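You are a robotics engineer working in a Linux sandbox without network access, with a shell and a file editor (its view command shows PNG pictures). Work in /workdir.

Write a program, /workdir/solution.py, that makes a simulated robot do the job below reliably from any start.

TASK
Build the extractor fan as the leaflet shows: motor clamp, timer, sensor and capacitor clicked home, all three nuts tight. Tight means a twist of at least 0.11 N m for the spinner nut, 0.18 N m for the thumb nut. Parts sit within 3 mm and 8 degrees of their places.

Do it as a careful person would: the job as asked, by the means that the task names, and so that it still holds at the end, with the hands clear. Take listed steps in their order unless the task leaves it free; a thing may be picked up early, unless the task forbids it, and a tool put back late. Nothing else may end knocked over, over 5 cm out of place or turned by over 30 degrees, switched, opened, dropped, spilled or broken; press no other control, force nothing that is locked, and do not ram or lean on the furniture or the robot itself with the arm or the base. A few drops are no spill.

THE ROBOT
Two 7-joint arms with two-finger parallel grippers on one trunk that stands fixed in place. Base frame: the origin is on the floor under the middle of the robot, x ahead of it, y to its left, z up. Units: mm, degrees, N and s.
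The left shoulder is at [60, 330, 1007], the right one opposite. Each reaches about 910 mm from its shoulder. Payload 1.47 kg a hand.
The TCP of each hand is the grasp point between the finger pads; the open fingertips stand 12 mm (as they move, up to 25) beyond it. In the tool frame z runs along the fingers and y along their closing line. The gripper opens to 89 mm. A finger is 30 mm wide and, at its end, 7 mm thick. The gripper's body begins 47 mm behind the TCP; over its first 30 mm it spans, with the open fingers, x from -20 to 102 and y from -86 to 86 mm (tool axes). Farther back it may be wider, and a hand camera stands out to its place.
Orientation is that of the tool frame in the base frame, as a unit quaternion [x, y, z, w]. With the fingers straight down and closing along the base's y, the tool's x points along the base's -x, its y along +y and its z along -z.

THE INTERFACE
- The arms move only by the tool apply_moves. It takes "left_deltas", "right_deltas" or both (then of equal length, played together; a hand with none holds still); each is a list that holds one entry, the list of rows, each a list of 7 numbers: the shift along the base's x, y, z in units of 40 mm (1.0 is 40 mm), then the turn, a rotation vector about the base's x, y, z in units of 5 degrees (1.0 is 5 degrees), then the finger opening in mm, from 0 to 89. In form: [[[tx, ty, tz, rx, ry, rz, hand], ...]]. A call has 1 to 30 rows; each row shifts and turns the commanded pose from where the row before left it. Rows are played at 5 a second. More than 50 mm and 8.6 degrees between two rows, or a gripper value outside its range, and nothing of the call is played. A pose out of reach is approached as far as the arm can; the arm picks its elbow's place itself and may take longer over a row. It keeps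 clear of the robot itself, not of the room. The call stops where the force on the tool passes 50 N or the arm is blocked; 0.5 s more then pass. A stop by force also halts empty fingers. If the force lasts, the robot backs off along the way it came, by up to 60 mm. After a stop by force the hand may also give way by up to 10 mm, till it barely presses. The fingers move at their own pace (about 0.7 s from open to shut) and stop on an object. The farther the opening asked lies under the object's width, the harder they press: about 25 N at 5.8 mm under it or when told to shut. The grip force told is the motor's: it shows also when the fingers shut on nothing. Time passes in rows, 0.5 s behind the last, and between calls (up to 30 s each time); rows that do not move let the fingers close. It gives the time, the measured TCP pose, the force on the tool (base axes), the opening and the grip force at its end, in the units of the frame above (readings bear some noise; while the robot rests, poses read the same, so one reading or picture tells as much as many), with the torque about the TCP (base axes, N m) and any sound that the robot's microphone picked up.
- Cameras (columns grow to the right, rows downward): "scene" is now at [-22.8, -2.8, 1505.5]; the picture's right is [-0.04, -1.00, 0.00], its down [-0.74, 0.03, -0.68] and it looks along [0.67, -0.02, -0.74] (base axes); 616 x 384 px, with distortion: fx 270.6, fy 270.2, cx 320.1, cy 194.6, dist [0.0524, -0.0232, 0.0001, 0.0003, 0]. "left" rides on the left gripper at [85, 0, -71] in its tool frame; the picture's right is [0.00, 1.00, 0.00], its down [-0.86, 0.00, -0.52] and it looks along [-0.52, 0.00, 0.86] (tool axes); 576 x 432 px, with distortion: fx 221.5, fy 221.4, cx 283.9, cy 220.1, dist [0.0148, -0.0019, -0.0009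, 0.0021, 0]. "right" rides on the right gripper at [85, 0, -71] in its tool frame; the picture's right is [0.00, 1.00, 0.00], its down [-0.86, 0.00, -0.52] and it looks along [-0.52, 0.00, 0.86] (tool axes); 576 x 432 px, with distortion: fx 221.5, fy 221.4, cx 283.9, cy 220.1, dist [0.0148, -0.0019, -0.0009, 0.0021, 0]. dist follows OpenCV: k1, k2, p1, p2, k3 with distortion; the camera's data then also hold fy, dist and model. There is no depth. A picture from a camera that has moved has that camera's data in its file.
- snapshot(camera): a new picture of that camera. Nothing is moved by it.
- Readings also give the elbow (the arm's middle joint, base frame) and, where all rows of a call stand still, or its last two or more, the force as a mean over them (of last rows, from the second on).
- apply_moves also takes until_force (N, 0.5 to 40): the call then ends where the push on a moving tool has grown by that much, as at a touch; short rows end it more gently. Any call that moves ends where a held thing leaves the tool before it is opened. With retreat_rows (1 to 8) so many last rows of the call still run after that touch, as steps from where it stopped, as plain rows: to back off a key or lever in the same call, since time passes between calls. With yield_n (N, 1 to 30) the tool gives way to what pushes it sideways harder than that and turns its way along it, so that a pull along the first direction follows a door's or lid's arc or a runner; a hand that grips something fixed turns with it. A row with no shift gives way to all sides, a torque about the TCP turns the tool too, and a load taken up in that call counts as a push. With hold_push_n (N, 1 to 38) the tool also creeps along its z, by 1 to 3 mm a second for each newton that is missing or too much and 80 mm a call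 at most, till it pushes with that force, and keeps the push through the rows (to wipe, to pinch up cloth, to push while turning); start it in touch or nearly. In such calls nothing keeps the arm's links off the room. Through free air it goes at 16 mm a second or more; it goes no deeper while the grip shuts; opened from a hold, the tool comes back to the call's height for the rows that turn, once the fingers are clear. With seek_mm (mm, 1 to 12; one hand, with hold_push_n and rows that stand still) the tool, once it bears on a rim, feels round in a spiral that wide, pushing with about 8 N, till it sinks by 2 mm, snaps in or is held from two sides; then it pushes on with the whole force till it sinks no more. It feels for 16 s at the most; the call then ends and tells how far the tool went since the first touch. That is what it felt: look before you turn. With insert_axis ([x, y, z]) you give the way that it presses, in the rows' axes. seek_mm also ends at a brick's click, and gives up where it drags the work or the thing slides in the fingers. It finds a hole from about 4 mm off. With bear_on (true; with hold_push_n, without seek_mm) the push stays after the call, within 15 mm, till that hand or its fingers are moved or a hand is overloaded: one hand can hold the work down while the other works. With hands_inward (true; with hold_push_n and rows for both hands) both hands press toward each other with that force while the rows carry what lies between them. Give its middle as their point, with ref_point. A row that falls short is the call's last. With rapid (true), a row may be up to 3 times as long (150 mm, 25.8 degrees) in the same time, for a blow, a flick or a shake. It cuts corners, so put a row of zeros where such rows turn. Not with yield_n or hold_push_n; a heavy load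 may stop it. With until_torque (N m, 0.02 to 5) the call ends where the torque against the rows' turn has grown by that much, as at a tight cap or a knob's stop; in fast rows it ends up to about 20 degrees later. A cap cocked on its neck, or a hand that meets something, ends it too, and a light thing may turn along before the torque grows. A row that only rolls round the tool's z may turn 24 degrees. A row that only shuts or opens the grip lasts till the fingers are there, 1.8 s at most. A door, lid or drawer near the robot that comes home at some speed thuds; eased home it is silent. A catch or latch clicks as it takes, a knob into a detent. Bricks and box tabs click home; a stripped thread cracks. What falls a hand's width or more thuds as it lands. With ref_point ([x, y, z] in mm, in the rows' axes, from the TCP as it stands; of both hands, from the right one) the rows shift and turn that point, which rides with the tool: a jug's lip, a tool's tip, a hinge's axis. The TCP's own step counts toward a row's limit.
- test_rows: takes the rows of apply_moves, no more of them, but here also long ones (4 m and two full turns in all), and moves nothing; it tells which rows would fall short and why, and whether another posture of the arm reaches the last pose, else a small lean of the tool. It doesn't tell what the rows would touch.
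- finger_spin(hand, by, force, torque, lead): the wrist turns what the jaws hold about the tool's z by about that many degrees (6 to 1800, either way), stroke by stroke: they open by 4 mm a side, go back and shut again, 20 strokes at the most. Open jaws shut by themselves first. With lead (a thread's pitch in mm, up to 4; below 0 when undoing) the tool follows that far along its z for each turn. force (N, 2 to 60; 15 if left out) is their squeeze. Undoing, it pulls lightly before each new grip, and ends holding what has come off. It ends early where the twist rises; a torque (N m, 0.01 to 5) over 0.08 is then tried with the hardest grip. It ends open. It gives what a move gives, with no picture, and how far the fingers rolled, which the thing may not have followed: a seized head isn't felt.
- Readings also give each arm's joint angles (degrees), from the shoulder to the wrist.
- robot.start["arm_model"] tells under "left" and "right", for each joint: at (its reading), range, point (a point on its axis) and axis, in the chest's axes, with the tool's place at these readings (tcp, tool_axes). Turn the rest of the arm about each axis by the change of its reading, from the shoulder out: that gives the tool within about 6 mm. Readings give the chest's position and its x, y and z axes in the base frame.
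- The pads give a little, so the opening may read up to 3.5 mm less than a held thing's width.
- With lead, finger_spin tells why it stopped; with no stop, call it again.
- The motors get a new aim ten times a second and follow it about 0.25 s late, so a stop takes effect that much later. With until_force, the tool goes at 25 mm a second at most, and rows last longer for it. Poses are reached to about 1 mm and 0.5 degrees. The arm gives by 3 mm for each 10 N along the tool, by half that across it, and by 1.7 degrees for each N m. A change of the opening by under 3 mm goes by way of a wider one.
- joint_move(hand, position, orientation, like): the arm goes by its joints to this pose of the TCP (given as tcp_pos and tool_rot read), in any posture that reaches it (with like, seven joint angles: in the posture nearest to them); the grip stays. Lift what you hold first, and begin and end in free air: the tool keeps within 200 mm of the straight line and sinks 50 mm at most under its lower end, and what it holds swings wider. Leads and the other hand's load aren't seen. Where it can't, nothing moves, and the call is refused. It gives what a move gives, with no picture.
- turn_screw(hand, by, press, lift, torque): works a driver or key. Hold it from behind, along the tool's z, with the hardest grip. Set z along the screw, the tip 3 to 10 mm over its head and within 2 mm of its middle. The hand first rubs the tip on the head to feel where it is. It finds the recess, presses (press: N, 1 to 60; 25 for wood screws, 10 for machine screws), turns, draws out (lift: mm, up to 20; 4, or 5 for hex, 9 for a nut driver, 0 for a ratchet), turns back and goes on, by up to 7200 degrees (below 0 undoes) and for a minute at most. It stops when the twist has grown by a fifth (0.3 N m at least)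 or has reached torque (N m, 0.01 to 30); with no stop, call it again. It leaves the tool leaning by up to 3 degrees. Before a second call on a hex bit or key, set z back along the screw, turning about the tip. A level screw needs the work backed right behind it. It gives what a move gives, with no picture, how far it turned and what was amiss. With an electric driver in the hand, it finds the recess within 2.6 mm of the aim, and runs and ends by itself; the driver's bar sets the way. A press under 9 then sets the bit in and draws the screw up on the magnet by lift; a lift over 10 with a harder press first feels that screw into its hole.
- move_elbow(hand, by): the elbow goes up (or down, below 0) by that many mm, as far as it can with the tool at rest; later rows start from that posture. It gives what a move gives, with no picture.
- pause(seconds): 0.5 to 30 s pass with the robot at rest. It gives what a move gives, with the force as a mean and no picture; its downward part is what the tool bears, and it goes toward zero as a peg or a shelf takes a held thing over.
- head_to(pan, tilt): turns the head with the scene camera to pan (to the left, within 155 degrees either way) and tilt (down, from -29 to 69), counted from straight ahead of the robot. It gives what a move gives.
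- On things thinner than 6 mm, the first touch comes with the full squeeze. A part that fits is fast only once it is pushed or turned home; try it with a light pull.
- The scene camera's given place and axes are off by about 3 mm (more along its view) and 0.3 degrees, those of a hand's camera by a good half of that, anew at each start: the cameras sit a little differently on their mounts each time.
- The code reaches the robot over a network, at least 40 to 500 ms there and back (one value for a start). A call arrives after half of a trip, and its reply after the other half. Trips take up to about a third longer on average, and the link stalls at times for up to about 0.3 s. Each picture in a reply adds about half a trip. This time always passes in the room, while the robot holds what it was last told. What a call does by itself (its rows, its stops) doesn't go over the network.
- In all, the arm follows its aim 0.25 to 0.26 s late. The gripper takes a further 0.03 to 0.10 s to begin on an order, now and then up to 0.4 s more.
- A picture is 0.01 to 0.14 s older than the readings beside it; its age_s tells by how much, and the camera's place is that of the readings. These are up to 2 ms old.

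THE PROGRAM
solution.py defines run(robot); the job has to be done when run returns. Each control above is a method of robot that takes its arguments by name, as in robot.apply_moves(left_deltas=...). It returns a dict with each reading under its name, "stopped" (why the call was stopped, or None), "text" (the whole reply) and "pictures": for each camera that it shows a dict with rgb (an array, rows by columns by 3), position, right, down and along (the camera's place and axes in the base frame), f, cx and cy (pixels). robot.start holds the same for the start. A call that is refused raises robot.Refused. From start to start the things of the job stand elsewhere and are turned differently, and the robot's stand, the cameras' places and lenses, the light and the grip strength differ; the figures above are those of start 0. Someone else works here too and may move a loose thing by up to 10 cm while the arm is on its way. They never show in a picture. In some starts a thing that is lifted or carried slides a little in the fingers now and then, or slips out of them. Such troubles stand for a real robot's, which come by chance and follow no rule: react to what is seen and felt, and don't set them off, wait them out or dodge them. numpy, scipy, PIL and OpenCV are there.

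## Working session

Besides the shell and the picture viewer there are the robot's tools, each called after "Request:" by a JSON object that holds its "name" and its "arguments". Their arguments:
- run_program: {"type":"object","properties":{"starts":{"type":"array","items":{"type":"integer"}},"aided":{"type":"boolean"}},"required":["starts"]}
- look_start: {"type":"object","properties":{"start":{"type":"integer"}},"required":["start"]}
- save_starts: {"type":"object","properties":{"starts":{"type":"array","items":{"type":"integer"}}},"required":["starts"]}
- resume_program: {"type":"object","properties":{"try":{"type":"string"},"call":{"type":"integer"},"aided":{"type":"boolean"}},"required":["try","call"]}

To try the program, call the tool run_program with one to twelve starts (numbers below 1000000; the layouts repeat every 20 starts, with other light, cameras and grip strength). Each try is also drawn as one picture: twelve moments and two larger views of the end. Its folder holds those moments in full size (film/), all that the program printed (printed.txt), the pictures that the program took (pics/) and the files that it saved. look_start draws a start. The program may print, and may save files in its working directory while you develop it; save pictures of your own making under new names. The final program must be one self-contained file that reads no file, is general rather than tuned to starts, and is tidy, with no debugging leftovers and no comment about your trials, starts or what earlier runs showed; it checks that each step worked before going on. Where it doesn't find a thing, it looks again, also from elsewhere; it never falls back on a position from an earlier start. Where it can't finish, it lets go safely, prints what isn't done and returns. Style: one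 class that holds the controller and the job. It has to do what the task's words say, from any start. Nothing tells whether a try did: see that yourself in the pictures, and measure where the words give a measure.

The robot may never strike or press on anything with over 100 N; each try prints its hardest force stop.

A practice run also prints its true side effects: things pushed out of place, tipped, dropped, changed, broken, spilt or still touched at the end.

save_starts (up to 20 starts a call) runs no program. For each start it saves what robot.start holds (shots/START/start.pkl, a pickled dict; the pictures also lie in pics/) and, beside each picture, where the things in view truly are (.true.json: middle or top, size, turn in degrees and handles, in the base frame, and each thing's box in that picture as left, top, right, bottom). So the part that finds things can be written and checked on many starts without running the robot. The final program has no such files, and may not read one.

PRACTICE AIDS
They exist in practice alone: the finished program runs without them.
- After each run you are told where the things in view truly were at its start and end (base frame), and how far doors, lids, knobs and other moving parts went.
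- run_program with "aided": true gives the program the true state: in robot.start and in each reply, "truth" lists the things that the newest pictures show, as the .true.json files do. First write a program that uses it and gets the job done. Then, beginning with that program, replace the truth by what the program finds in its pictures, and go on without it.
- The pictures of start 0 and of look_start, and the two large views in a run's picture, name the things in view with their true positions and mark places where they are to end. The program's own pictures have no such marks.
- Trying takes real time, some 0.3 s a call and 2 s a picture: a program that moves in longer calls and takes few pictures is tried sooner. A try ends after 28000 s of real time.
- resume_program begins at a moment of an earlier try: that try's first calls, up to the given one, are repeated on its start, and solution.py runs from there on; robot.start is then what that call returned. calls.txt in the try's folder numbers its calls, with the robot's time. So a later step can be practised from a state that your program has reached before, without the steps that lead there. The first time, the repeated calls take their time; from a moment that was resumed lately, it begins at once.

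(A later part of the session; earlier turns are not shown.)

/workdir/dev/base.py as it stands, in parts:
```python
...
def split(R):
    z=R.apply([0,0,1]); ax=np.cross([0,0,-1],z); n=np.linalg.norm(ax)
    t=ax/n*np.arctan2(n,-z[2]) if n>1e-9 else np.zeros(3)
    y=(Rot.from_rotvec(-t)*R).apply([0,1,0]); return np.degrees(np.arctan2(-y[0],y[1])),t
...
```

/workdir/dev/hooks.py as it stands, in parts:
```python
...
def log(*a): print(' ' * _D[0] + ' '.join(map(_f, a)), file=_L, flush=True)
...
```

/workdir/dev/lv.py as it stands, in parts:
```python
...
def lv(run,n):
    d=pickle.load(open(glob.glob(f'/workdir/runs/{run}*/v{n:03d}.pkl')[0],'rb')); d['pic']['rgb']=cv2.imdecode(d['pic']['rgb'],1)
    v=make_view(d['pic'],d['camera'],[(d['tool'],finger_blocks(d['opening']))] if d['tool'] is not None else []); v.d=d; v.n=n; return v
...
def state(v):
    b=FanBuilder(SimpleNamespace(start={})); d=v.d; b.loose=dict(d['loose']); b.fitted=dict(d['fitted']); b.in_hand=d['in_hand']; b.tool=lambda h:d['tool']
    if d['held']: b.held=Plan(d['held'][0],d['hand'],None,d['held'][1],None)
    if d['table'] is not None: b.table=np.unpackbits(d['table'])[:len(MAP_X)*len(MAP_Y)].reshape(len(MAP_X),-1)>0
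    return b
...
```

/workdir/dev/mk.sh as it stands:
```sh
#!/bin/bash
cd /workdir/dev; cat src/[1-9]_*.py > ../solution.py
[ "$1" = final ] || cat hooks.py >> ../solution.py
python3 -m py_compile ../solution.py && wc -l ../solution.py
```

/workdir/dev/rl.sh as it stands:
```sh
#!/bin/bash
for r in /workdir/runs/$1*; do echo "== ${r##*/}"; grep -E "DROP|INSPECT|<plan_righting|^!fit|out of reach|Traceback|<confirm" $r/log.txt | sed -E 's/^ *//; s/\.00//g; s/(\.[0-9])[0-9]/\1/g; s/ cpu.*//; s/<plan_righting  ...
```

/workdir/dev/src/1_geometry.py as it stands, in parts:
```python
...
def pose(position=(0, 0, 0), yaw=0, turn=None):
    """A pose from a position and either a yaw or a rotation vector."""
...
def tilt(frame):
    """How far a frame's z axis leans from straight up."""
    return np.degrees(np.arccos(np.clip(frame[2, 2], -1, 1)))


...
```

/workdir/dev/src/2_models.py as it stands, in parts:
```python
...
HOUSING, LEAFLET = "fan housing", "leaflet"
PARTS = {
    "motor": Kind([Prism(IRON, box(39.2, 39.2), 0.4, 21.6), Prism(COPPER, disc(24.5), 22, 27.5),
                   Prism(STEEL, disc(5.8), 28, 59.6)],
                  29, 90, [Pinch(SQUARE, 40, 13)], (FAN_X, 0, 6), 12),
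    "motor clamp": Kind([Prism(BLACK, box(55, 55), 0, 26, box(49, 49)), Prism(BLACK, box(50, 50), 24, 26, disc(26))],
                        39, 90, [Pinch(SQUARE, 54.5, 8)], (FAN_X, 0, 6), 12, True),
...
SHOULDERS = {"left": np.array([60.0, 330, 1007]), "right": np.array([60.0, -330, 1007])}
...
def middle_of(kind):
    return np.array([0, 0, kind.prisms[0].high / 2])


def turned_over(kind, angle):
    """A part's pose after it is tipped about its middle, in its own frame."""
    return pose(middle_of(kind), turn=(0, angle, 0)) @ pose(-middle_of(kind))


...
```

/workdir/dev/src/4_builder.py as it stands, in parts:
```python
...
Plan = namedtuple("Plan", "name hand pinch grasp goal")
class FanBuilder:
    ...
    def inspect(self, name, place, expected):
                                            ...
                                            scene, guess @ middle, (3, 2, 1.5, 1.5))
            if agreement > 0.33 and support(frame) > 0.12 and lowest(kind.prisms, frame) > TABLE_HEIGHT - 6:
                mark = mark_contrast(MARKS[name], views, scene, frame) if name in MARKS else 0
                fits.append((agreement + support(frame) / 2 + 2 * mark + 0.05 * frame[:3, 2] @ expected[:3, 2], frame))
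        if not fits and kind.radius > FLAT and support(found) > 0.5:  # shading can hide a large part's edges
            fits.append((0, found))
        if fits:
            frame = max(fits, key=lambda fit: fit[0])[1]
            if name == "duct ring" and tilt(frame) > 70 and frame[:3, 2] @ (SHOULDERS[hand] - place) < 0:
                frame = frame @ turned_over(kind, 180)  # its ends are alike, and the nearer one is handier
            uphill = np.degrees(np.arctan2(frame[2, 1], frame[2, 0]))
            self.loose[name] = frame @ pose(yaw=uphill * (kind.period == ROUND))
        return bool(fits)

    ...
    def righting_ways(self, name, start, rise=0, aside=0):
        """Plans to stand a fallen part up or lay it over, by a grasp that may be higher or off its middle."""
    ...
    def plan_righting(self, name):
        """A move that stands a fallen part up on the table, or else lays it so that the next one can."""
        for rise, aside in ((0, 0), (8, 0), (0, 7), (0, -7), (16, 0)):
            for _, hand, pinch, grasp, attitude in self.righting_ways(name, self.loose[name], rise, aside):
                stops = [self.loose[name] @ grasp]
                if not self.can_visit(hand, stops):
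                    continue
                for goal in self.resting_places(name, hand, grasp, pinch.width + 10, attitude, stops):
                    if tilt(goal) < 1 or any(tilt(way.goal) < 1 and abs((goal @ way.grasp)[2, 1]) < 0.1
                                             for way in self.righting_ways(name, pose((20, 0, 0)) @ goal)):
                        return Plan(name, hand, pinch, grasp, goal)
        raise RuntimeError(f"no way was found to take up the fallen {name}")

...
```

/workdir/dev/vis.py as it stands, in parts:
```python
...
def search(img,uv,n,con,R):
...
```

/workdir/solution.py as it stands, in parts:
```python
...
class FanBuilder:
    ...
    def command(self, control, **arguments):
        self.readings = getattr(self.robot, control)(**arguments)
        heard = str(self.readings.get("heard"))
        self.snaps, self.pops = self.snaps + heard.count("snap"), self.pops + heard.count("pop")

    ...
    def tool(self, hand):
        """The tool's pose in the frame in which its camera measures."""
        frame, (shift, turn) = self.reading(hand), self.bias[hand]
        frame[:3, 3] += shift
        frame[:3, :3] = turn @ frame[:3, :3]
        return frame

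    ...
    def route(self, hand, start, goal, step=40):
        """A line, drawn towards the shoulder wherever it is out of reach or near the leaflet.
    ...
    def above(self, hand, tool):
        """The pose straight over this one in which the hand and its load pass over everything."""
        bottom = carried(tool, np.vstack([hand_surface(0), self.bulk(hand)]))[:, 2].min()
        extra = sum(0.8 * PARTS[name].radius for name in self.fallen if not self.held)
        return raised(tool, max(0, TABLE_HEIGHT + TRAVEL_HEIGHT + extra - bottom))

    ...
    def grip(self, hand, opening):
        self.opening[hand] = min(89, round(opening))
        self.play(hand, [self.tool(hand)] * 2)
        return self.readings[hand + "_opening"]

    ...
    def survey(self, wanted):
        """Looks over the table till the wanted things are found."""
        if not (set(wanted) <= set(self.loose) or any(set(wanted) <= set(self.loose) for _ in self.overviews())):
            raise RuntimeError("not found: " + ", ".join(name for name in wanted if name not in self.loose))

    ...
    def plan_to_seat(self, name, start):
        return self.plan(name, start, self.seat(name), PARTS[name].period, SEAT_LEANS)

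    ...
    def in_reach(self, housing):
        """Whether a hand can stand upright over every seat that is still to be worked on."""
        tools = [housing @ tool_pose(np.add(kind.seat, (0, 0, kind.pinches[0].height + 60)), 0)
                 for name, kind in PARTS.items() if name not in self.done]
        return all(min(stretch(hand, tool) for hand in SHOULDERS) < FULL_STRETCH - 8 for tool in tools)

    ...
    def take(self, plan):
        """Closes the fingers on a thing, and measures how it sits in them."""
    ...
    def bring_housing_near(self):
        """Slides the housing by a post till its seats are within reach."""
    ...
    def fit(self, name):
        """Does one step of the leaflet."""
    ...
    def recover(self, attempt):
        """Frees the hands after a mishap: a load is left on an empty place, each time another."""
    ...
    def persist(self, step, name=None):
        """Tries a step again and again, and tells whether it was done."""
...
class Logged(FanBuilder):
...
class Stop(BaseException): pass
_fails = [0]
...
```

Request:
{"name": "run_program", "arguments": {"starts": [185,110,112,114,146,108], "aided": true}}

```text
start 185: the program ran to its end; ended at 567 s after 206 calls; force stops 0; side effects: none; picture: runs/040_start185/film.png
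truly, at the start (base frame, mm): fan housing middle [667.0, -162.0, 787.0], turned 1.0 degrees; fan motor middle [468.0, -35.0, 770.0], turned -2.0 degrees; impeller middle [698.0, 81.0, 751.0], turned -113.0 degrees; duct ring middle [700.0, 267.0, 775.0], turned -42.0 degrees; fan grille middle [492.0, -424.0, 751.0], turned 167.0 degrees; motor clamp middle [565.0, 172.0, 753.0], turned 154.0 degrees; timer module middle [854.0, -467.0, 758.0], turned 13.0 degrees; humidity sensor middle [653.0, -379.0, 758.0], turned 24.0 degrees; capacitor middle [475.0, -201.0, 760.0], turned -115.0 degrees; spinner nut middle [587.0, 284.0, 748.0], turned 121.0 degrees; thumb nut middle [663.0, -274.0, 748.0], turned 116.0 degrees; thumb nut middle [791.0, -317.0, 748.0], turned 118.0 degrees
truly, at the end (base frame, mm): fan housing middle [667.0, -162.0, 787.0], turned 1.0 degrees; fan motor middle [468.0, -35.0, 770.0], turned -2.0 degrees; impeller middle [698.0, 81.0, 751.0], turned -113.0 degrees; duct ring middle [633.0, -162.0, 781.0], turned 179.0 degrees; fan grille middle [492.0, -424.0, 751.0], turned 167.0 degrees; motor clamp middle [565.0, 172.0, 753.0], turned 154.0 degrees; timer module middle [854.0, -467.0, 758.0], turned 13.0 degrees; humidity sensor middle [653.0, -379.0, 758.0], turned 24.0 degrees; capacitor middle [475.0, -201.0, 760.0], turned -115.0 degrees; spinner nut middle [587.0, 284.0, 748.0], turned 121.0 degrees; thumb nut middle [663.0, -274.0, 748.0], turned 116.0 degrees; thumb nut middle [791.0, -317.0, 748.0], turned 118.0 degrees
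round 0 True
round 1 True
round 2 True
True

start 110: the program ran to its end; ended at 511 s after 191 calls; force stops 0; side effects: none; picture: runs/040_start110/film.png
truly, at the start (base frame, mm): fan housing middle [670.0, -72.0, 787.0], turned -80.0 degrees; fan motor middle [822.0, 77.0, 770.0], turned 19.0 degrees; impeller middle [600.0, 127.0, 751.0], turned 173.0 degrees; duct ring middle [926.0, 258.0, 775.0], turned 107.0 degrees; fan grille middle [762.0, -301.0, 751.0], turned 85.0 degrees; motor clamp middle [621.0, 421.0, 753.0], turned 20.0 degrees; timer module middle [495.0, -97.0, 758.0], turned -46.0 degrees; humidity sensor middle [574.0, -272.0, 758.0], turned -123.0 degrees; capacitor middle [517.0, -363.0, 760.0], turned -114.0 degrees; spinner nut middle [606.0, 252.0, 748.0], turned 39.0 degrees; thumb nut middle [654.0, -395.0, 748.0], turned -167.0 degrees; thumb nut middle [576.0, -362.0, 748.0], turned 142.0 degrees
truly, at the end (base frame, mm): fan housing middle [670.0, -71.0, 787.0], turned -80.0 degrees; fan motor middle [822.0, 77.0, 770.0], turned 19.0 degrees; impeller middle [600.0, 127.0, 751.0], turned 173.0 degrees; duct ring middle [663.0, -37.0, 781.0], turned 127.0 degrees; fan grille middle [762.0, -301.0, 751.0], turned 85.0 degrees; motor clamp middle [621.0, 421.0, 753.0], turned 20.0 degrees; timer module middle [495.0, -97.0, 758.0], turned -46.0 degrees; humidity sensor middle [573.0, -256.0, 758.0], turned -127.0 degrees; capacitor middle [466.0, -400.0, 760.0], turned -116.0 degrees; spinner nut middle [606.0, 252.0, 748.0], turned 39.0 degrees; thumb nut middle [669.0, -397.0, 748.0], turned -173.0 degrees; thumb nut middle [576.0, -362.0, 748.0], turned 142.0 degrees
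round 0 True
round 1 True
round 2 True
the duct ring slipped out of the fingers
the right arm was stopped: stopped in row 1 (right hand): the held thing left the tool; the commanded pose is now the measured one
True

start 112: the program ran to its end; ended at 568 s after 223 calls; force stops 0; side effects: none; picture: runs/040_start112/film.png
truly, at the start (base frame, mm): fan housing middle [620.0, -142.0, 787.0], turned -172.0 degrees; fan motor middle [581.0, 78.0, 770.0], turned 131.0 degrees; impeller middle [687.0, 65.0, 751.0], turned -76.0 degrees; duct ring middle [643.0, 280.0, 775.0], turned 24.0 degrees; fan grille middle [816.0, -458.0, 751.0], turned -12.0 degrees; motor clamp middle [528.0, 237.0, 753.0], turned 0.0 degrees; timer module middle [567.0, -361.0, 758.0], turned 93.0 degrees; humidity sensor middle [707.0, -398.0, 758.0], turned -175.0 degrees; capacitor middle [651.0, -497.0, 760.0], turned 84.0 degrees; spinner nut middle [493.0, 17.0, 748.0], turned -161.0 degrees; thumb nut middle [635.0, -614.0, 748.0], turned -67.0 degrees; thumb nut middle [708.0, -311.0, 748.0], turned -5.0 degrees
truly, at the end (base frame, mm): fan housing middle [619.0, -142.0, 787.0], turned -172.0 degrees; fan motor middle [581.0, 78.0, 770.0], turned 131.0 degrees; impeller middle [687.0, 65.0, 751.0], turned -76.0 degrees; duct ring middle [652.0, -138.0, 781.0], turned 121.0 degrees; fan grille middle [816.0, -458.0, 751.0], turned -12.0 degrees; motor clamp middle [528.0, 237.0, 753.0], turned 0.0 degrees; timer module middle [567.0, -361.0, 758.0], turned 93.0 degrees; humidity sensor middle [707.0, -398.0, 758.0], turned -175.0 degrees; capacitor middle [651.0, -497.0, 760.0], turned 84.0 degrees; spinner nut middle [493.0, 17.0, 748.0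], turned -161.0 degrees; thumb nut middle [635.0, -614.0, 748.0], turned -67.0 degrees; thumb nut middle [708.0, -311.0, 748.0], turned -5.0 degrees
round 0 True
round 1 True
round 2 True
the duct ring is not where it was
True

start 114: the program ran to its end; ended at 587 s after 226 calls; force stops 0; side effects: none; picture: runs/040_start114/film.png
truly, at the start (base frame, mm): fan housing middle [661.0, -121.0, 787.0], turned -83.0 degrees; fan motor middle [675.0, 235.0, 770.0], turned -69.0 degrees; impeller middle [466.0, -25.0, 751.0], turned -166.0 degrees; duct ring middle [673.0, 92.0, 775.0], turned -39.0 degrees; fan grille middle [703.0, -351.0, 751.0], turned 55.0 degrees; motor clamp middle [469.0, 230.0, 753.0], turned 87.0 degrees; timer module middle [527.0, -572.0, 758.0], turned -102.0 degrees; humidity sensor middle [547.0, -379.0, 758.0], turned 52.0 degrees; capacitor middle [560.0, -478.0, 760.0], turned -78.0 degrees; spinner nut middle [557.0, 139.0, 748.0], turned 123.0 degrees; thumb nut middle [452.0, -149.0, 748.0], turned -2.0 degrees; thumb nut middle [482.0, -242.0, 748.0], turned -121.0 degrees
truly, at the end (base frame, mm): fan housing middle [662.0, -124.0, 787.0], turned -85.0 degrees; fan motor middle [675.0, 235.0, 770.0], turned -69.0 degrees; impeller middle [466.0, -25.0, 751.0], turned -166.0 degrees; duct ring middle [660.0, -91.0, 781.0], turned -170.0 degrees; fan grille middle [703.0, -351.0, 751.0], turned 55.0 degrees; motor clamp middle [469.0, 230.0, 753.0], turned 87.0 degrees; timer module middle [527.0, -572.0, 758.0], turned -102.0 degrees; humidity sensor middle [547.0, -379.0, 758.0], turned 52.0 degrees; capacitor middle [560.0, -478.0, 760.0], turned -78.0 degrees; spinner nut middle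 [557.0, 139.0, 748.0], turned 123.0 degrees; thumb nut middle [452.0, -149.0, 748.0], turned -2.0 degrees; thumb nut middle [482.0, -242.0, 748.0], turned -121.0 degrees
round 0 True
round 1 True
no way was found to take up the fallen duct ring
no way was found to take up the fallen duct ring
round 2 True
True

start 146: the program ran to its end; ended at 414 s after 167 calls; force stops 0; side effects: none; picture: runs/040_start146/film.png
truly, at the start (base frame, mm): fan housing middle [647.0, -129.0, 787.0], turned -2.0 degrees; fan motor middle [702.0, 250.0, 770.0], turned 32.0 degrees; impeller middle [694.0, 89.0, 751.0], turned 43.0 degrees; duct ring middle [524.0, 71.0, 775.0], turned 99.0 degrees; fan grille middle [693.0, -318.0, 751.0], turned -19.0 degrees; motor clamp middle [489.0, 202.0, 753.0], turned -124.0 degrees; timer module middle [518.0, -276.0, 758.0], turned -49.0 degrees; humidity sensor middle [444.0, -549.0, 758.0], turned -175.0 degrees; capacitor middle [518.0, -374.0, 760.0], turned 153.0 degrees; spinner nut middle [465.0, -172.0, 748.0], turned 113.0 degrees; thumb nut middle [515.0, -504.0, 748.0], turned 2.0 degrees; thumb nut middle [601.0, -464.0, 748.0], turned 87.0 degrees
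truly, at the end (base frame, mm): fan housing middle [647.0, -129.0, 787.0], turned -2.0 degrees; fan motor middle [702.0, 250.0, 770.0], turned 32.0 degrees; impeller middle [694.0, 89.0, 751.0], turned 43.0 degrees; duct ring middle [613.0, -126.0, 781.0], turned -156.0 degrees; fan grille middle [693.0, -318.0, 751.0], turned -19.0 degrees; motor clamp middle [489.0, 202.0, 753.0], turned -124.0 degrees; timer module middle [518.0, -276.0, 758.0], turned -49.0 degrees; humidity sensor middle [444.0, -549.0, 758.0], turned -175.0 degrees; capacitor middle [518.0, -374.0, 760.0], turned 153.0 degrees; spinner nut middle [465.0, -172.0, 748.0], turned 113.0 degrees; thumb nut middle [515.0, -504.0, 748.0], turned 2.0 degrees; thumb nut middle [601.0, -464.0, 748.0], turned 87.0 degrees
round 0 True
round 1 True
lay: the fingers did not close on the duct ring
the duct ring is not where it was
True

start 108: the program ran to its end; ended at 524 s after 195 calls; force stops 0; side effects: none; picture: runs/040_start108/film.png
truly, at the start (base frame, mm): fan housing middle [603.0, 10.0, 787.0], turned 35.0 degrees; fan motor middle [575.0, 244.0, 770.0], turned 160.0 degrees; impeller middle [666.0, 222.0, 751.0], turned 2.0 degrees; duct ring middle [731.0, 407.0, 775.0], turned 2.0 degrees; fan grille middle [762.0, -257.0, 751.0], turned -21.0 degrees; motor clamp middle [542.0, 369.0, 753.0], turned 99.0 degrees; timer module middle [822.0, -80.0, 758.0], turned 132.0 degrees; humidity sensor middle [808.0, -393.0, 758.0], turned 38.0 degrees; capacitor middle [568.0, -228.0, 760.0], turned -69.0 degrees; spinner nut middle [501.0, 190.0, 748.0], turned -82.0 degrees; thumb nut middle [589.0, -433.0, 748.0], turned 170.0 degrees; thumb nut middle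 [507.0, -201.0, 748.0], turned 179.0 degrees
truly, at the end (base frame, mm): fan housing middle [603.0, 10.0, 787.0], turned 35.0 degrees; fan motor middle [575.0, 244.0, 770.0], turned 160.0 degrees; impeller middle [666.0, 222.0, 751.0], turned 2.0 degrees; duct ring middle [574.0, -8.0, 781.0], turned 8.0 degrees; fan grille middle [762.0, -257.0, 751.0], turned -21.0 degrees; motor clamp middle [542.0, 369.0, 753.0], turned 99.0 degrees; timer module middle [822.0, -80.0, 758.0], turned 132.0 degrees; humidity sensor middle [808.0, -393.0, 758.0], turned 38.0 degrees; capacitor middle [538.0, -252.0, 751.0], turned -51.0 degrees; spinner nut middle [501.0, 190.0, 748.0], turned -82.0 degrees; thumb nut middle [589.0, -433.0, 748.0], turned 170.0 degrees; thumb nut middle [507.0, -201.0, 748.0], turned 179.0 degrees
round 0 True
lay: the duct ring slipped out of the fingers
the right arm was stopped: stopped in row 1 (right hand): the held thing left the tool; the commanded pose is now the measured one
round 1 True
round 2 True
the fingers did not close on the duct ring
the duct ring is not where it was
True
```

```bash
cd /workdir/runs; for s in 185 110 112 114 146 108; do echo == $s; grep -E "LAID|INSPECT|<plan_righting|^ *!(fit|retrieve|take|set_down)|CHANGE.*> <|TRUTH differs|heard|NO LAY" 040_start$s/log.txt | sed -E 's/ +/ /g; s/cpu.*//' | cut -c1-190 | awk '!(/TRUTH differs/ && seen[$0]++)'; done
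```

```text
== 185
LAID [488.78, 77.95, 790.14] [0.84, 0.55, 0.0]
 TRUTH differs duct ring [489.00 80.00 794.00] -55.00 90
 INSPECT duct ring True 44 [490.58, 80.66, 796.96] 88.06 true [[[489.00 80.00 794.00] -55.00 90]] 
 <plan_righting Plan(duct ring right w5.5 g<10.7 50.9 78.5 y180.0 t140.0> -> <590.0 0.0 740.0 y111.9 t0.0>)
 INSPECT duct ring True 71 [592.86, 1.12, 775.56] 0.33 true [[[591.00 0.00 775.00] 75.00 180]] 
 TRUTH differs duct ring [591.00 0.00 775.00] 75.00 180
LAID [489.45, 299.37, 793.64] [0.22, 0.97, 0.0]
 TRUTH differs duct ring [491.00 301.00 794.00] 169.00 90
 INSPECT duct ring True 104 [492.65, 302.22, 796.06] 89.54 true [[[491.00 301.00 794.00] 169.00 90]] 
 <plan_righting Plan(duct ring right w5.5 g<10.7 50.9 78.5 y180.0 t140.0> -> <590.0 0.0 740.0 y111.9 t0.0>)
 INSPECT duct ring True 129 [590.43, -0.51, 774.84] 0.21 true [[[591.00 -2.00 775.00] -163.00 0]] 
LAID [570.34, 58.92, 790.35] [-0.3, 0.96, 0.0]
 TRUTH differs duct ring [581.00 66.00 794.00] -161.00 90
 INSPECT duct ring True 161 [582.41, 68.13, 794.62] 87.20 true [[[581.00 66.00 794.00] -161.00 90]] 
 <plan_righting Plan(duct ring left w5.5 g<10.7 -50.9 78.5 y180.0 t140.0> -> <590.0 0.0 740.0 y-111.9 t0.0>)
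 INSPECT duct ring True 185 [589.99, 0.39, 775.64] 0.31 true [[[588.00 -1.00 775.00] -160.00 0]] 
== 110
LAID [771.39, 299.72, 794.88] [-0.33, -0.94, 0.0]
 TRUTH differs duct ring [760.00 299.00 793.00] -18.00 90
 INSPECT duct ring True 45 [759.82, 299.04, 794.56] 87.18 true [[[760.00 299.00 793.00] -18.00 90]] 
 <plan_righting Plan(duct ring left w5.5 g<10.7 50.9 78.5 y180.0 t140.0> -> <690.0 220.0 740.0 y70.1 t0.0>)
 INSPECT duct ring True 70 [690.02, 218.96, 775.61] 0.19 true [[[689.00 218.00 775.00] 51.00 0]] 
 TRUTH differs thumb nut [576.00 -362.00 748.00] 142.00 0
 TRUTH differs leaflet [971.00 -168.00 873.00] -88.00 0
LAID [569.7, -322.07, 812.77] [-0.93, -0.36, 0.0]
 CHANGE first thumb nut <653.0 -393.6 740.0 y-0.0 t0.0> <665.4 -395.8 740.0 y-0.0 t0.0>
 INSPECT duct ring True 103 [600.49, -385.74, 774.83] 0.13 true [[[601.00 -385.00 775.00] 145.00 0]] 
LAID [570.59, -619.78, 791.73] [-0.25, 0.97, 0.0]
 TRUTH differs duct ring [570.00 -618.00 794.00] -162.00 90
 INSPECT duct ring True 134 [569.06, -617.89, 794.22] 87.45 true [[[570.00 -618.00 794.00] -162.00 90]] 
 <plan_righting Plan(duct ring right w5.5 g<10.7 -50.9 78.5 y180.0 t140.0> -> <650.0 -560.0 740.0 y-101.3 t0.0>)
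 INSPECT duct ring True 160 [649.72, -560.9, 775.08] 0.08 true [[[651.00 -561.00 775.00] 96.00 0]] 
!fit RuntimeError('the duct ring slipped out of the fingers')
 INSPECT duct ring True 189 [661.79, -37.34, 781.0] 0.22 true [[[663.00 -37.00 781.00] 127.00 0]] 
== 112
LAID [671.42, 319.31, 790.58] [-0.97, 0.23, 0.0]
 TRUTH differs duct ring [669.00 319.00 794.00] 78.00 90
 INSPECT duct ring True 46 [669.64, 319.6, 793.38] 88.75 true [[[669.00 319.00 794.00] 78.00 90]] 
 <plan_righting Plan(duct ring left w5.5 g<10.7 -50.9 78.5 y180.0 t140.0> -> <650.0 200.0 740.0 y-72.4 t0.0>)
 INSPECT duct ring True 71 [649.38, 199.06, 774.41] 0.14 true [[[648.00 198.00 775.00] 22.00 0]] 
LAID [671.7, 260.82, 794.05] [0.12, 0.99, 0.0]
 TRUTH differs duct ring [676.00 261.00 794.00] 175.00 90
 INSPECT duct ring True 104 [677.63, 262.22, 794.02] 91.12 true [[[676.00 261.00 794.00] 175.00 90]] 
 <plan_righting Plan(duct ring left w5.5 g<10.7 -50.9 78.5 y-0.0 t140.0> -> <650.0 200.0 740.0 y167.6 t0.0>)
 INSPECT duct ring True 128 [649.3, 198.96, 774.13] 0.07 true [[[648.00 198.00 775.00] 10.00 0]] 
 TRUTH differs impeller [687.00 65.00 751.00] -76.00 0
LAID [670.2, 180.86, 793.91] [-0.76, -0.65, 0.0]
 TRUTH differs duct ring [669.00 179.00 794.00] -52.00 90
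 INSPECT duct ring True 164 [670.71, 179.26, 793.97] 89.42 true [[[669.00 179.00 794.00] -52.00 90]] 
 <plan_righting Plan(duct ring right w5.5 g<10.7 -50.9 78.5 y180.0 t140.0> -> <650.0 200.0 740.0 y-78.1 t0.0>)
 INSPECT duct ring True 190 [650.8, 199.27, 774.09] 0.19 true [[[649.00 199.00 775.00] 126.00 0]] 
 CHANGE duct ring <650.9 199.2 740.0 y-60.6 t0.0> <710.2 256.9 740.0 y-0.0 t0.0>
 !take RuntimeError('the duct ring is not where it was')
!fit RuntimeError('the duct ring is not where it was')
== 114
LAID [589.25, 360.84, 791.01] [-0.97, 0.26, 0.0]
 TRUTH differs duct ring [590.00 368.00 793.00] -106.00 90
 INSPECT duct ring True 44 [588.12, 368.28, 793.98] 89.29 true [[[590.00 368.00 793.00] -106.00 90]] 
 <plan_righting Plan(duct ring left w5.5 g<10.7 50.9 78.5 y180.0 t140.0> -> <590.0 60.0 740.0 y33.0 t0.0>)
 INSPECT duct ring True 69 [590.51, 62.12, 774.96] 0.04 true [[[592.00 61.00 775.00] -77.00 0]] 
LAID [532.58, 377.82, 785.65] [-0.71, 0.71, 0.0]
 TRUTH differs duct ring [526.00 373.00 793.00] -136.00 90
 INSPECT duct ring True 102 [523.61, 373.86, 793.88] 87.73 true [[[526.00 373.00 793.00] -136.00 90]] 
 <plan_righting Plan(duct ring left w5.5 g<10.7 -50.9 78.5 y180.0 t140.0> -> <590.0 60.0 740.0 y-87.0 t0.0>)
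 INSPECT duct ring True 126 [588.37, 59.14, 774.89] 0.04 true [[[590.00 58.00 775.00] -100.00 0]] 
LAID [729.1, 77.7, 794.14] [-0.3, -0.95, 0.0]
 TRUTH differs duct ring [753.00 67.00 794.00] 160.00 90
 INSPECT duct ring True 161 [752.27, 68.94, 793.52] 93.58 true [[[753.00 67.00 794.00] 160.00 90]] 
!retrieve RuntimeError('no way was found to take up the fallen duct ring')
 INSPECT duct ring True 170 [751.69, 67.86, 794.66] 91.00 true [[[753.00 67.00 794.00] 160.00 90]] 
!retrieve RuntimeError('no way was found to take up the fallen duct ring')
 INSPECT duct ring True 180 [751.63, 68.04, 793.99] 89.38 true [[[753.00 67.00 794.00] 160.00 90]] 
 <plan_righting Plan(duct ring left w5.5 g<-2.8 -51.9 78.5 y165.0 t140.0> -> <590.0 60.0 740.0 y-72.0 t0.0>)
 INSPECT duct ring True 205 [589.73, 59.64, 774.86] 0.08 true [[[591.00 59.00 775.00] -161.00 180]] 
 TRUTH differs duct ring [591.00 59.00 775.00] -161.00 180
== 146
 TRUTH differs leaflet [944.00 -170.00 873.00] -86.00 0
LAID [590.28, 20.65, 785.87] [-0.85, 0.53, 0.0]
 TRUTH differs duct ring [590.00 22.00 794.00] 61.00 90
 INSPECT duct ring True 45 [588.11, 21.06, 793.85] 88.57 true [[[590.00 22.00 794.00] 61.00 90]] 
 <plan_righting Plan(duct ring left w5.5 g<10.7 50.9 78.5 y180.0 t140.0> -> <590.0 20.0 740.0 y49.7 t0.0>)
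 INSPECT duct ring True 71 [590.79, 21.3, 774.74] 0.14 true [[[592.00 22.00 775.00] -138.00 0]] 
 TRUTH differs thumb nut [515.00 -504.00 748.00] 2.00 0
LAID [530.14, 359.82, 790.65] [0.01, -1.0, 0.0]
 TRUTH differs duct ring [535.00 358.00 794.00] 178.00 90
 INSPECT duct ring True 107 [532.91, 356.98, 794.17] 88.76 true [[[535.00 358.00 794.00] 178.00 90]] 
 <plan_righting Plan(duct ring right w5.5 g<10.7 50.9 78.5 y180.0 t140.0> -> <550.0 60.0 740.0 y118.5 t0.0>)
 INSPECT duct ring True 132 [546.73, 66.62, 774.55] 0.05 true [[[548.00 67.00 775.00] -139.00 0]] 
!take RuntimeError('the fingers did not close on the duct ring')
 CHANGE duct ring <547.2 66.5 740.0 y20.8 t0.0> <554.3 121.9 740.0 y-0.0 t0.0>
 !take RuntimeError('the duct ring is not where it was')
!fit RuntimeError('the duct ring is not where it was')
== 108
LAID [731.09, 320.8, 797.55] [-0.04, 1.0, 0.0]
 TRUTH differs duct ring [738.00 327.00 793.00] 8.00 90
 INSPECT duct ring True 44 [738.15, 325.73, 793.33] 91.10 true [[[738.00 327.00 793.00] 8.00 90]] 
 <plan_righting Plan(duct ring left w5.5 g<10.7 -50.9 78.5 y180.0 t140.0> -> <650.0 -160.0 740.0 y-139.7 t0.0>)
 INSPECT duct ring True 72 [649.34, -157.88, 774.78] 0.10 true [[[649.00 -158.00 775.00] 30.00 0]] 
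!retrieve RuntimeError('the right arm was stopped: stopped in row 1 (right hand): the held thing left the tool; the commanded pose is now the measured one')
 TRUTH differs capacitor [538.00 -252.00 751.00] -51.00 90
 INSPECT duct ring True 98 [599.91, -200.59, 774.6] 0.09 true [[[599.00 -201.00 775.00] 28.00 0]] 
LAID [670.91, -139.25, 784.07] [0.22, -0.97, 0.0]
 TRUTH differs duct ring [674.00 -142.00 794.00] -170.00 90
 INSPECT duct ring True 132 [674.63, -141.48, 794.06] 90.78 true [[[674.00 -142.00 794.00] -170.00 90]] 
 <plan_righting Plan(duct ring right w5.5 g<10.7 50.9 78.5 y180.0 t140.0> -> <630.0 -180.0 740.0 y-85.3 t0.0>)
 INSPECT duct ring True 158 [630.82, -183.29, 774.9] 0.05 true [[[630.00 -184.00 775.00] 15.00 0]] 
 !take RuntimeError('the fingers did not close on the duct ring')
!fit RuntimeError('the fingers did not close on the duct ring')
 !take RuntimeError('the duct ring is not where it was')
!fit RuntimeError('the duct ring is not where it was')
```

```bash
cd /workdir/dev; python3 - <<'EOF'
p='src/4_builder.py'; s=open(p).read()
def rep(old,new):
    global s
    assert s.count(old)==1,old
    s=s.replace(old,new)
rep('''            if name == "duct ring" and tilt(frame) > 70 and frame[:3, 2] @ (SHOULDERS[hand] - place) < 0:
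                frame = frame @ turned_over(kind, 180)  # its ends are alike, and the nearer one is handier
''','')
rep('''        for rise, aside in ((0, 0), (8, 0), (0, 7), (0, -7), (16, 0)):
            for _, hand, pinch, grasp, attitude in self.righting_ways(name, self.loose[name], rise, aside):
                stops = [self.loose[name] @ grasp]
''','''        starts = [self.loose[name]]
        if name == "duct ring":  # its ends are alike; the one that faces the robot is the handier
            starts = sorted([starts[0], starts[0] @ turned_over(PARTS[name], 180)],
                            key=lambda start: start[:2, 2] @ start[:2, 3])
        for (rise, aside), start in product(((0, 0), (8, 0), (0, 7), (0, -7), (16, 0)), starts):
            for _, hand, pinch, grasp, attitude in self.righting_ways(name, start, rise, aside):
                stops = [start @ grasp]
''')
rep('''                        return Plan(name, hand, pinch, grasp, goal)
''','''                        self.loose[name] = start
                        return Plan(name, hand, pinch, grasp, goal)
''')
open(p,'w').write(s)
EOF
cat > t17.py <<'EOF'
from lv import *
np.set_printoptions(precision=1,suppress=True,linewidth=200)
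name='duct ring'; kind=PARTS[name]
v=lv('040_start114',161); b=state(v); b.can_visit=lambda *a:True
for n in ('motor','motor clamp','timer','sensor','capacitor','impeller','spinner nut'): b.loose.pop(n,None)
print(list(b.loose), b.loose[HOUSING][:3,3], b.loose[LEAFLET][:3,3])
for xy in ((753,67),(700,70),(660,60),(560,100),(800,350),(900,260),(500,-100),(510,-130),(830,-60),(450,400)):
  row=[]
  for yaw in range(0,180,15):
    f=pose((*xy,794),yaw)@pose(turn=(0,90,0))@pose(-middle_of(kind))
    f=f@pose(yaw=np.degrees(np.arctan2(f[2,1],f[2,0]))); b.loose[name]=f
    try: w=b.plan_righting(name); row.append('%s%d'%(w.hand[0],round(180-tilt(b.loose[name]@w.grasp))))
    except RuntimeError: row.append('---')
  print(xy,' '.join(row))
EOF
python3 t17.py
```

```text
['leaflet', 'fan housing', 'grille', 'first thumb nut', 'second thumb nut'] [ 661.9 -122.5  740. ] [ 932.9 -134.8  740. ]
(753, 67) l50 r50 r50 r50 r50 r50 r50 l50 l50 l50 l50 l50
(700, 70) l50 r50 r50 r52 r52 r50 r50 l50 l50 l50 l50 l50
(660, 60) l50 r50 r50 r50 l50 r50 r50 l50 l50 l50 l50 l50
(560, 100) l50 r50 r50 r50 r50 r50 r50 l50 l50 l50 l50 l50
(800, 350) l50 l50 l50 l50 l50 l50 l52 l50 l50 l50 l50 l50
(900, 260) l50 l50 l50 l50 l52 --- --- l52 l50 l50 l50 l50
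(500, -100) r50 l50 l50 l50 r50 r50 l50 l50 l50 l50 l50 l50
(510, -130) r50 l50 l50 r50 r50 r50 l50 l50 l50 l50 l50 l50
(830, -60) r50 r50 r52 r52 r56 r52 l52 l50 l50 l50 l50 l50
(450, 400) r50 r50 r50 r50 r50 r50 r50 r50 l50 l50 l50 l56
```

```bash
cd /workdir/runs; python3 - <<'EOF'
import glob,re
for f in sorted(glob.glob('0[234]*/log.txt')):
    L=open(f).read().split('\n'); seen=-9
    for i,l in enumerate(L):
        if 'slipped out' in l and l.strip().startswith('!'):
            if i-seen>4:
                name=re.search(r'the (.*) slipped',l)[1]
                mv=[x for x in L[:i] if re.match(r' *\.\d+ apply',x)][-2:]
                ps=[re.search(r' n(\d+) p\[(.*?)\]',x).groups() for x in mv]
                ins=next((x for x in L[i:] if 'INSPECT' in x and 'True' in x),'')
                m=re.search(r'True \d+ \[(.*?)\] ([\d.]+)',ins)
                print(f[:12],name.ljust(17),l.split()[0].ljust(10),' -> '.join('(%s)'%' '.join('%d'%float(c) for c in p.split(',')) for n,p in ps),'thud' if 'thud' in mv[-1] else '    ','| found',m and ' '.join('%d'%float(c) for c in m[1].split(',')),m and m[2])
            seen=i
EOF
```

```text
020_start66/ sensor            !hover     (442 -549 903) -> (679 -223 900) thud | found 593 -353 757 0.35
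022_start102 motor             !hover     (463 268 775) -> (463 268 895)      | found 464 267 750 0.64
022_start102 first thumb nut   !hover     (515 -403 886) -> (645 -103 884) thud | found 590 -235 748 1.00
022_start103 motor             !hover     (499 25 774) -> (500 25 895)      | found 496 18 750 0.40
022_start103 motor             !hover     (499 18 776) -> (497 19 898)      | found 499 20 750 0.61
030_start113 duct ring         !hover     (666 379 936) -> (665 380 934)      | found 676 453 775 0.09
030_start115 second thumb nut  !hover     (630 -423 886) -> (693 -108 885) thud | found 675 -212 747 3.02
030_start117 spinner nut       !hover     (506 276 769) -> (507 276 889)      | found 509 290 747 0.30
030_start117 grille            !hover     (506 -400 771) -> (505 -400 892)      | found 534 -411 742 1.87
032_start123 spinner nut       !hover     (589 19 767) -> (590 17 888)      | found 604 -2 747 0.73
035_start141 duct ring         !hover     (525 148 935) -> (588 -69 934) thud | found 560 126 774 0.13
035_start142 spinner nut       !hover     (563 222 887) -> (579 12 887) thud | found 561 152 748 2.09
035_start142 grille            !hover     (747 -358 769) -> (751 -357 893)      | found 748 -357 742 0.49
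035_start145 timer             !set_down  (842 -472 787) -> (844 -472 909)      | found 854 -468 757 0.16
035_start145 capacitor         !hover     (475 -200 783) -> (475 -198 903)      | found 467 -169 751 92.07
036_start151 duct ring         !hover     (708 330 817) -> (708 330 938) thud | found 718 261 775 0.10
036_start159 first thumb nut   !hover     (505 -439 888) -> (612 -260 884) thud | found 602 -475 746 0.83
036_start159 first thumb nut   !set_down  (715 -100 890) -> (688 -362 893) thud | found 694 -314 752 90.19
036_start161 sensor            !hover     (558 -640 902) -> (720 -207 899) thud | found 664 -293 753 89.63
036_start161 sensor            !hover     (591 -542 902) -> (719 -205 900) thud | found 689 -288 758 1.13
036_start163 capacitor         !hover     (808 -495 789) -> (808 -493 906)      | found 856 -500 751 90.90
036_start165 capacitor         !hover     (473 -200 784) -> (474 -200 904) thud | found 493 -89 751 91.28
037_start110 second thumb nut  !set_down  (643 -414 769) -> (643 -413 890)      | found 621 -431 747 1.83
037_start117 first thumb nut   !hover     (549 81 766) -> (549 80 887)      | found 560 65 752 93.19
037_start117 second thumb nut  !park      (602 -444 766) -> (601 -445 881)      | found 620 -446 748 0.48
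037_start146 first thumb nut   !hover     (548 60 767) -> (548 60 886)      | found 539 75 747 3.54
037_start159 impeller          !hover     (748 139 781) -> (747 141 902) thud | found 743 143 752 0.17
037_start159 impeller          !hover     (742 143 779) -> (741 142 900)      | found 758 151 751 0.12
037_start159 first thumb nut   !set_down  (401 -677 1018) -> (626 -452 901) thud | found 474 -518 747 1.10
037_start159 second thumb nut  !set_down  (531 -244 886) -> (557 -107 888) thud | found 529 -171 747 1.50
037_start159 second thumb nut  !set_down  (495 24 764) -> (494 25 883)      | found 495 50 753 90.10
037_start159 second thumb nut  !set_down  (582 -39 890) -> (512 -239 891) thud | found 502 -258 747 1.75
037_start159 second thumb nut  !hover     (503 -257 767) -> (503 -260 884)      | found 499 -258 747 1.54
040_start110 duct ring         !insert    (674 -88 933) -> (674 -90 842)      | found 661 -37 781 0.22
```

```bash
cd /workdir/dev; cat > exp9.py <<'EOF'

def _drop(s, name, rng):
    s.survey([LEAFLET, HOUSING, name])
    if name in s.fallen: return
    if not s.in_reach(s.loose[HOUSING]): s.bring_housing_near()
    plan = s.plan_to_seat(name, s.loose[name])
    if plan is None: return
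    s.take(plan); hand = plan.hand; s.rise(hand)
    poses = s.route(hand, s.tool(hand), s.above(hand, plan.goal @ plan.grasp))[:26]
    rows = s.rows(hand, poses + poses[-1:] * 3); k = int(rng.integers(0, len(poses)))
    for row in rows[k:]: row[6] = round(plan.pinch.width + 4)
    s.held = s.in_hand = None; s.fallen.add(name); s.opening[hand] = rows[-1][6]
    s.command('apply_moves', **{hand + '_deltas': [rows]})
    log('DROP', name, k, len(poses), poses[k], s.loose[HOUSING]); s.grip(hand, 89)
def _build(s):
    rng = np.random.default_rng(int(s.robot.start['pictures']['scene']['rgb'].sum()))
    s.screw = lambda name: s.fitted.__setitem__(name, pose(PARTS[name].seat) @ pose((0, 0, 6)))
    for name in PARTS:
        if name in ('capacitor', 'sensor', 'spinner nut') or 'thumb' in name: s.done.append(name); continue
        if name != 'timer':
            try: s.recover(0); _drop(s, name, rng)
            except RuntimeError as e: print('drop:', e)
        _fails[0] = 0
        if not s.persist(lambda: s.fit(name), name): break
        s.done.append(name)
    s.persist(s.withdraw)
    print('ALL')
Logged.build = _build
MAXFAIL = 4
_seek = Logged.seek
def _seek2(s, name):
    try: return _seek(s, name)
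    except RuntimeError as e:
        if 'not found' in str(e): print(e); raise Stop()
        raise
Logged.seek = _seek2
EOF
./mk.sh; cat exp9.py >> ../solution.py; python3 -m py_compile ../solution.py
```

```text
1802 ../solution.py
```

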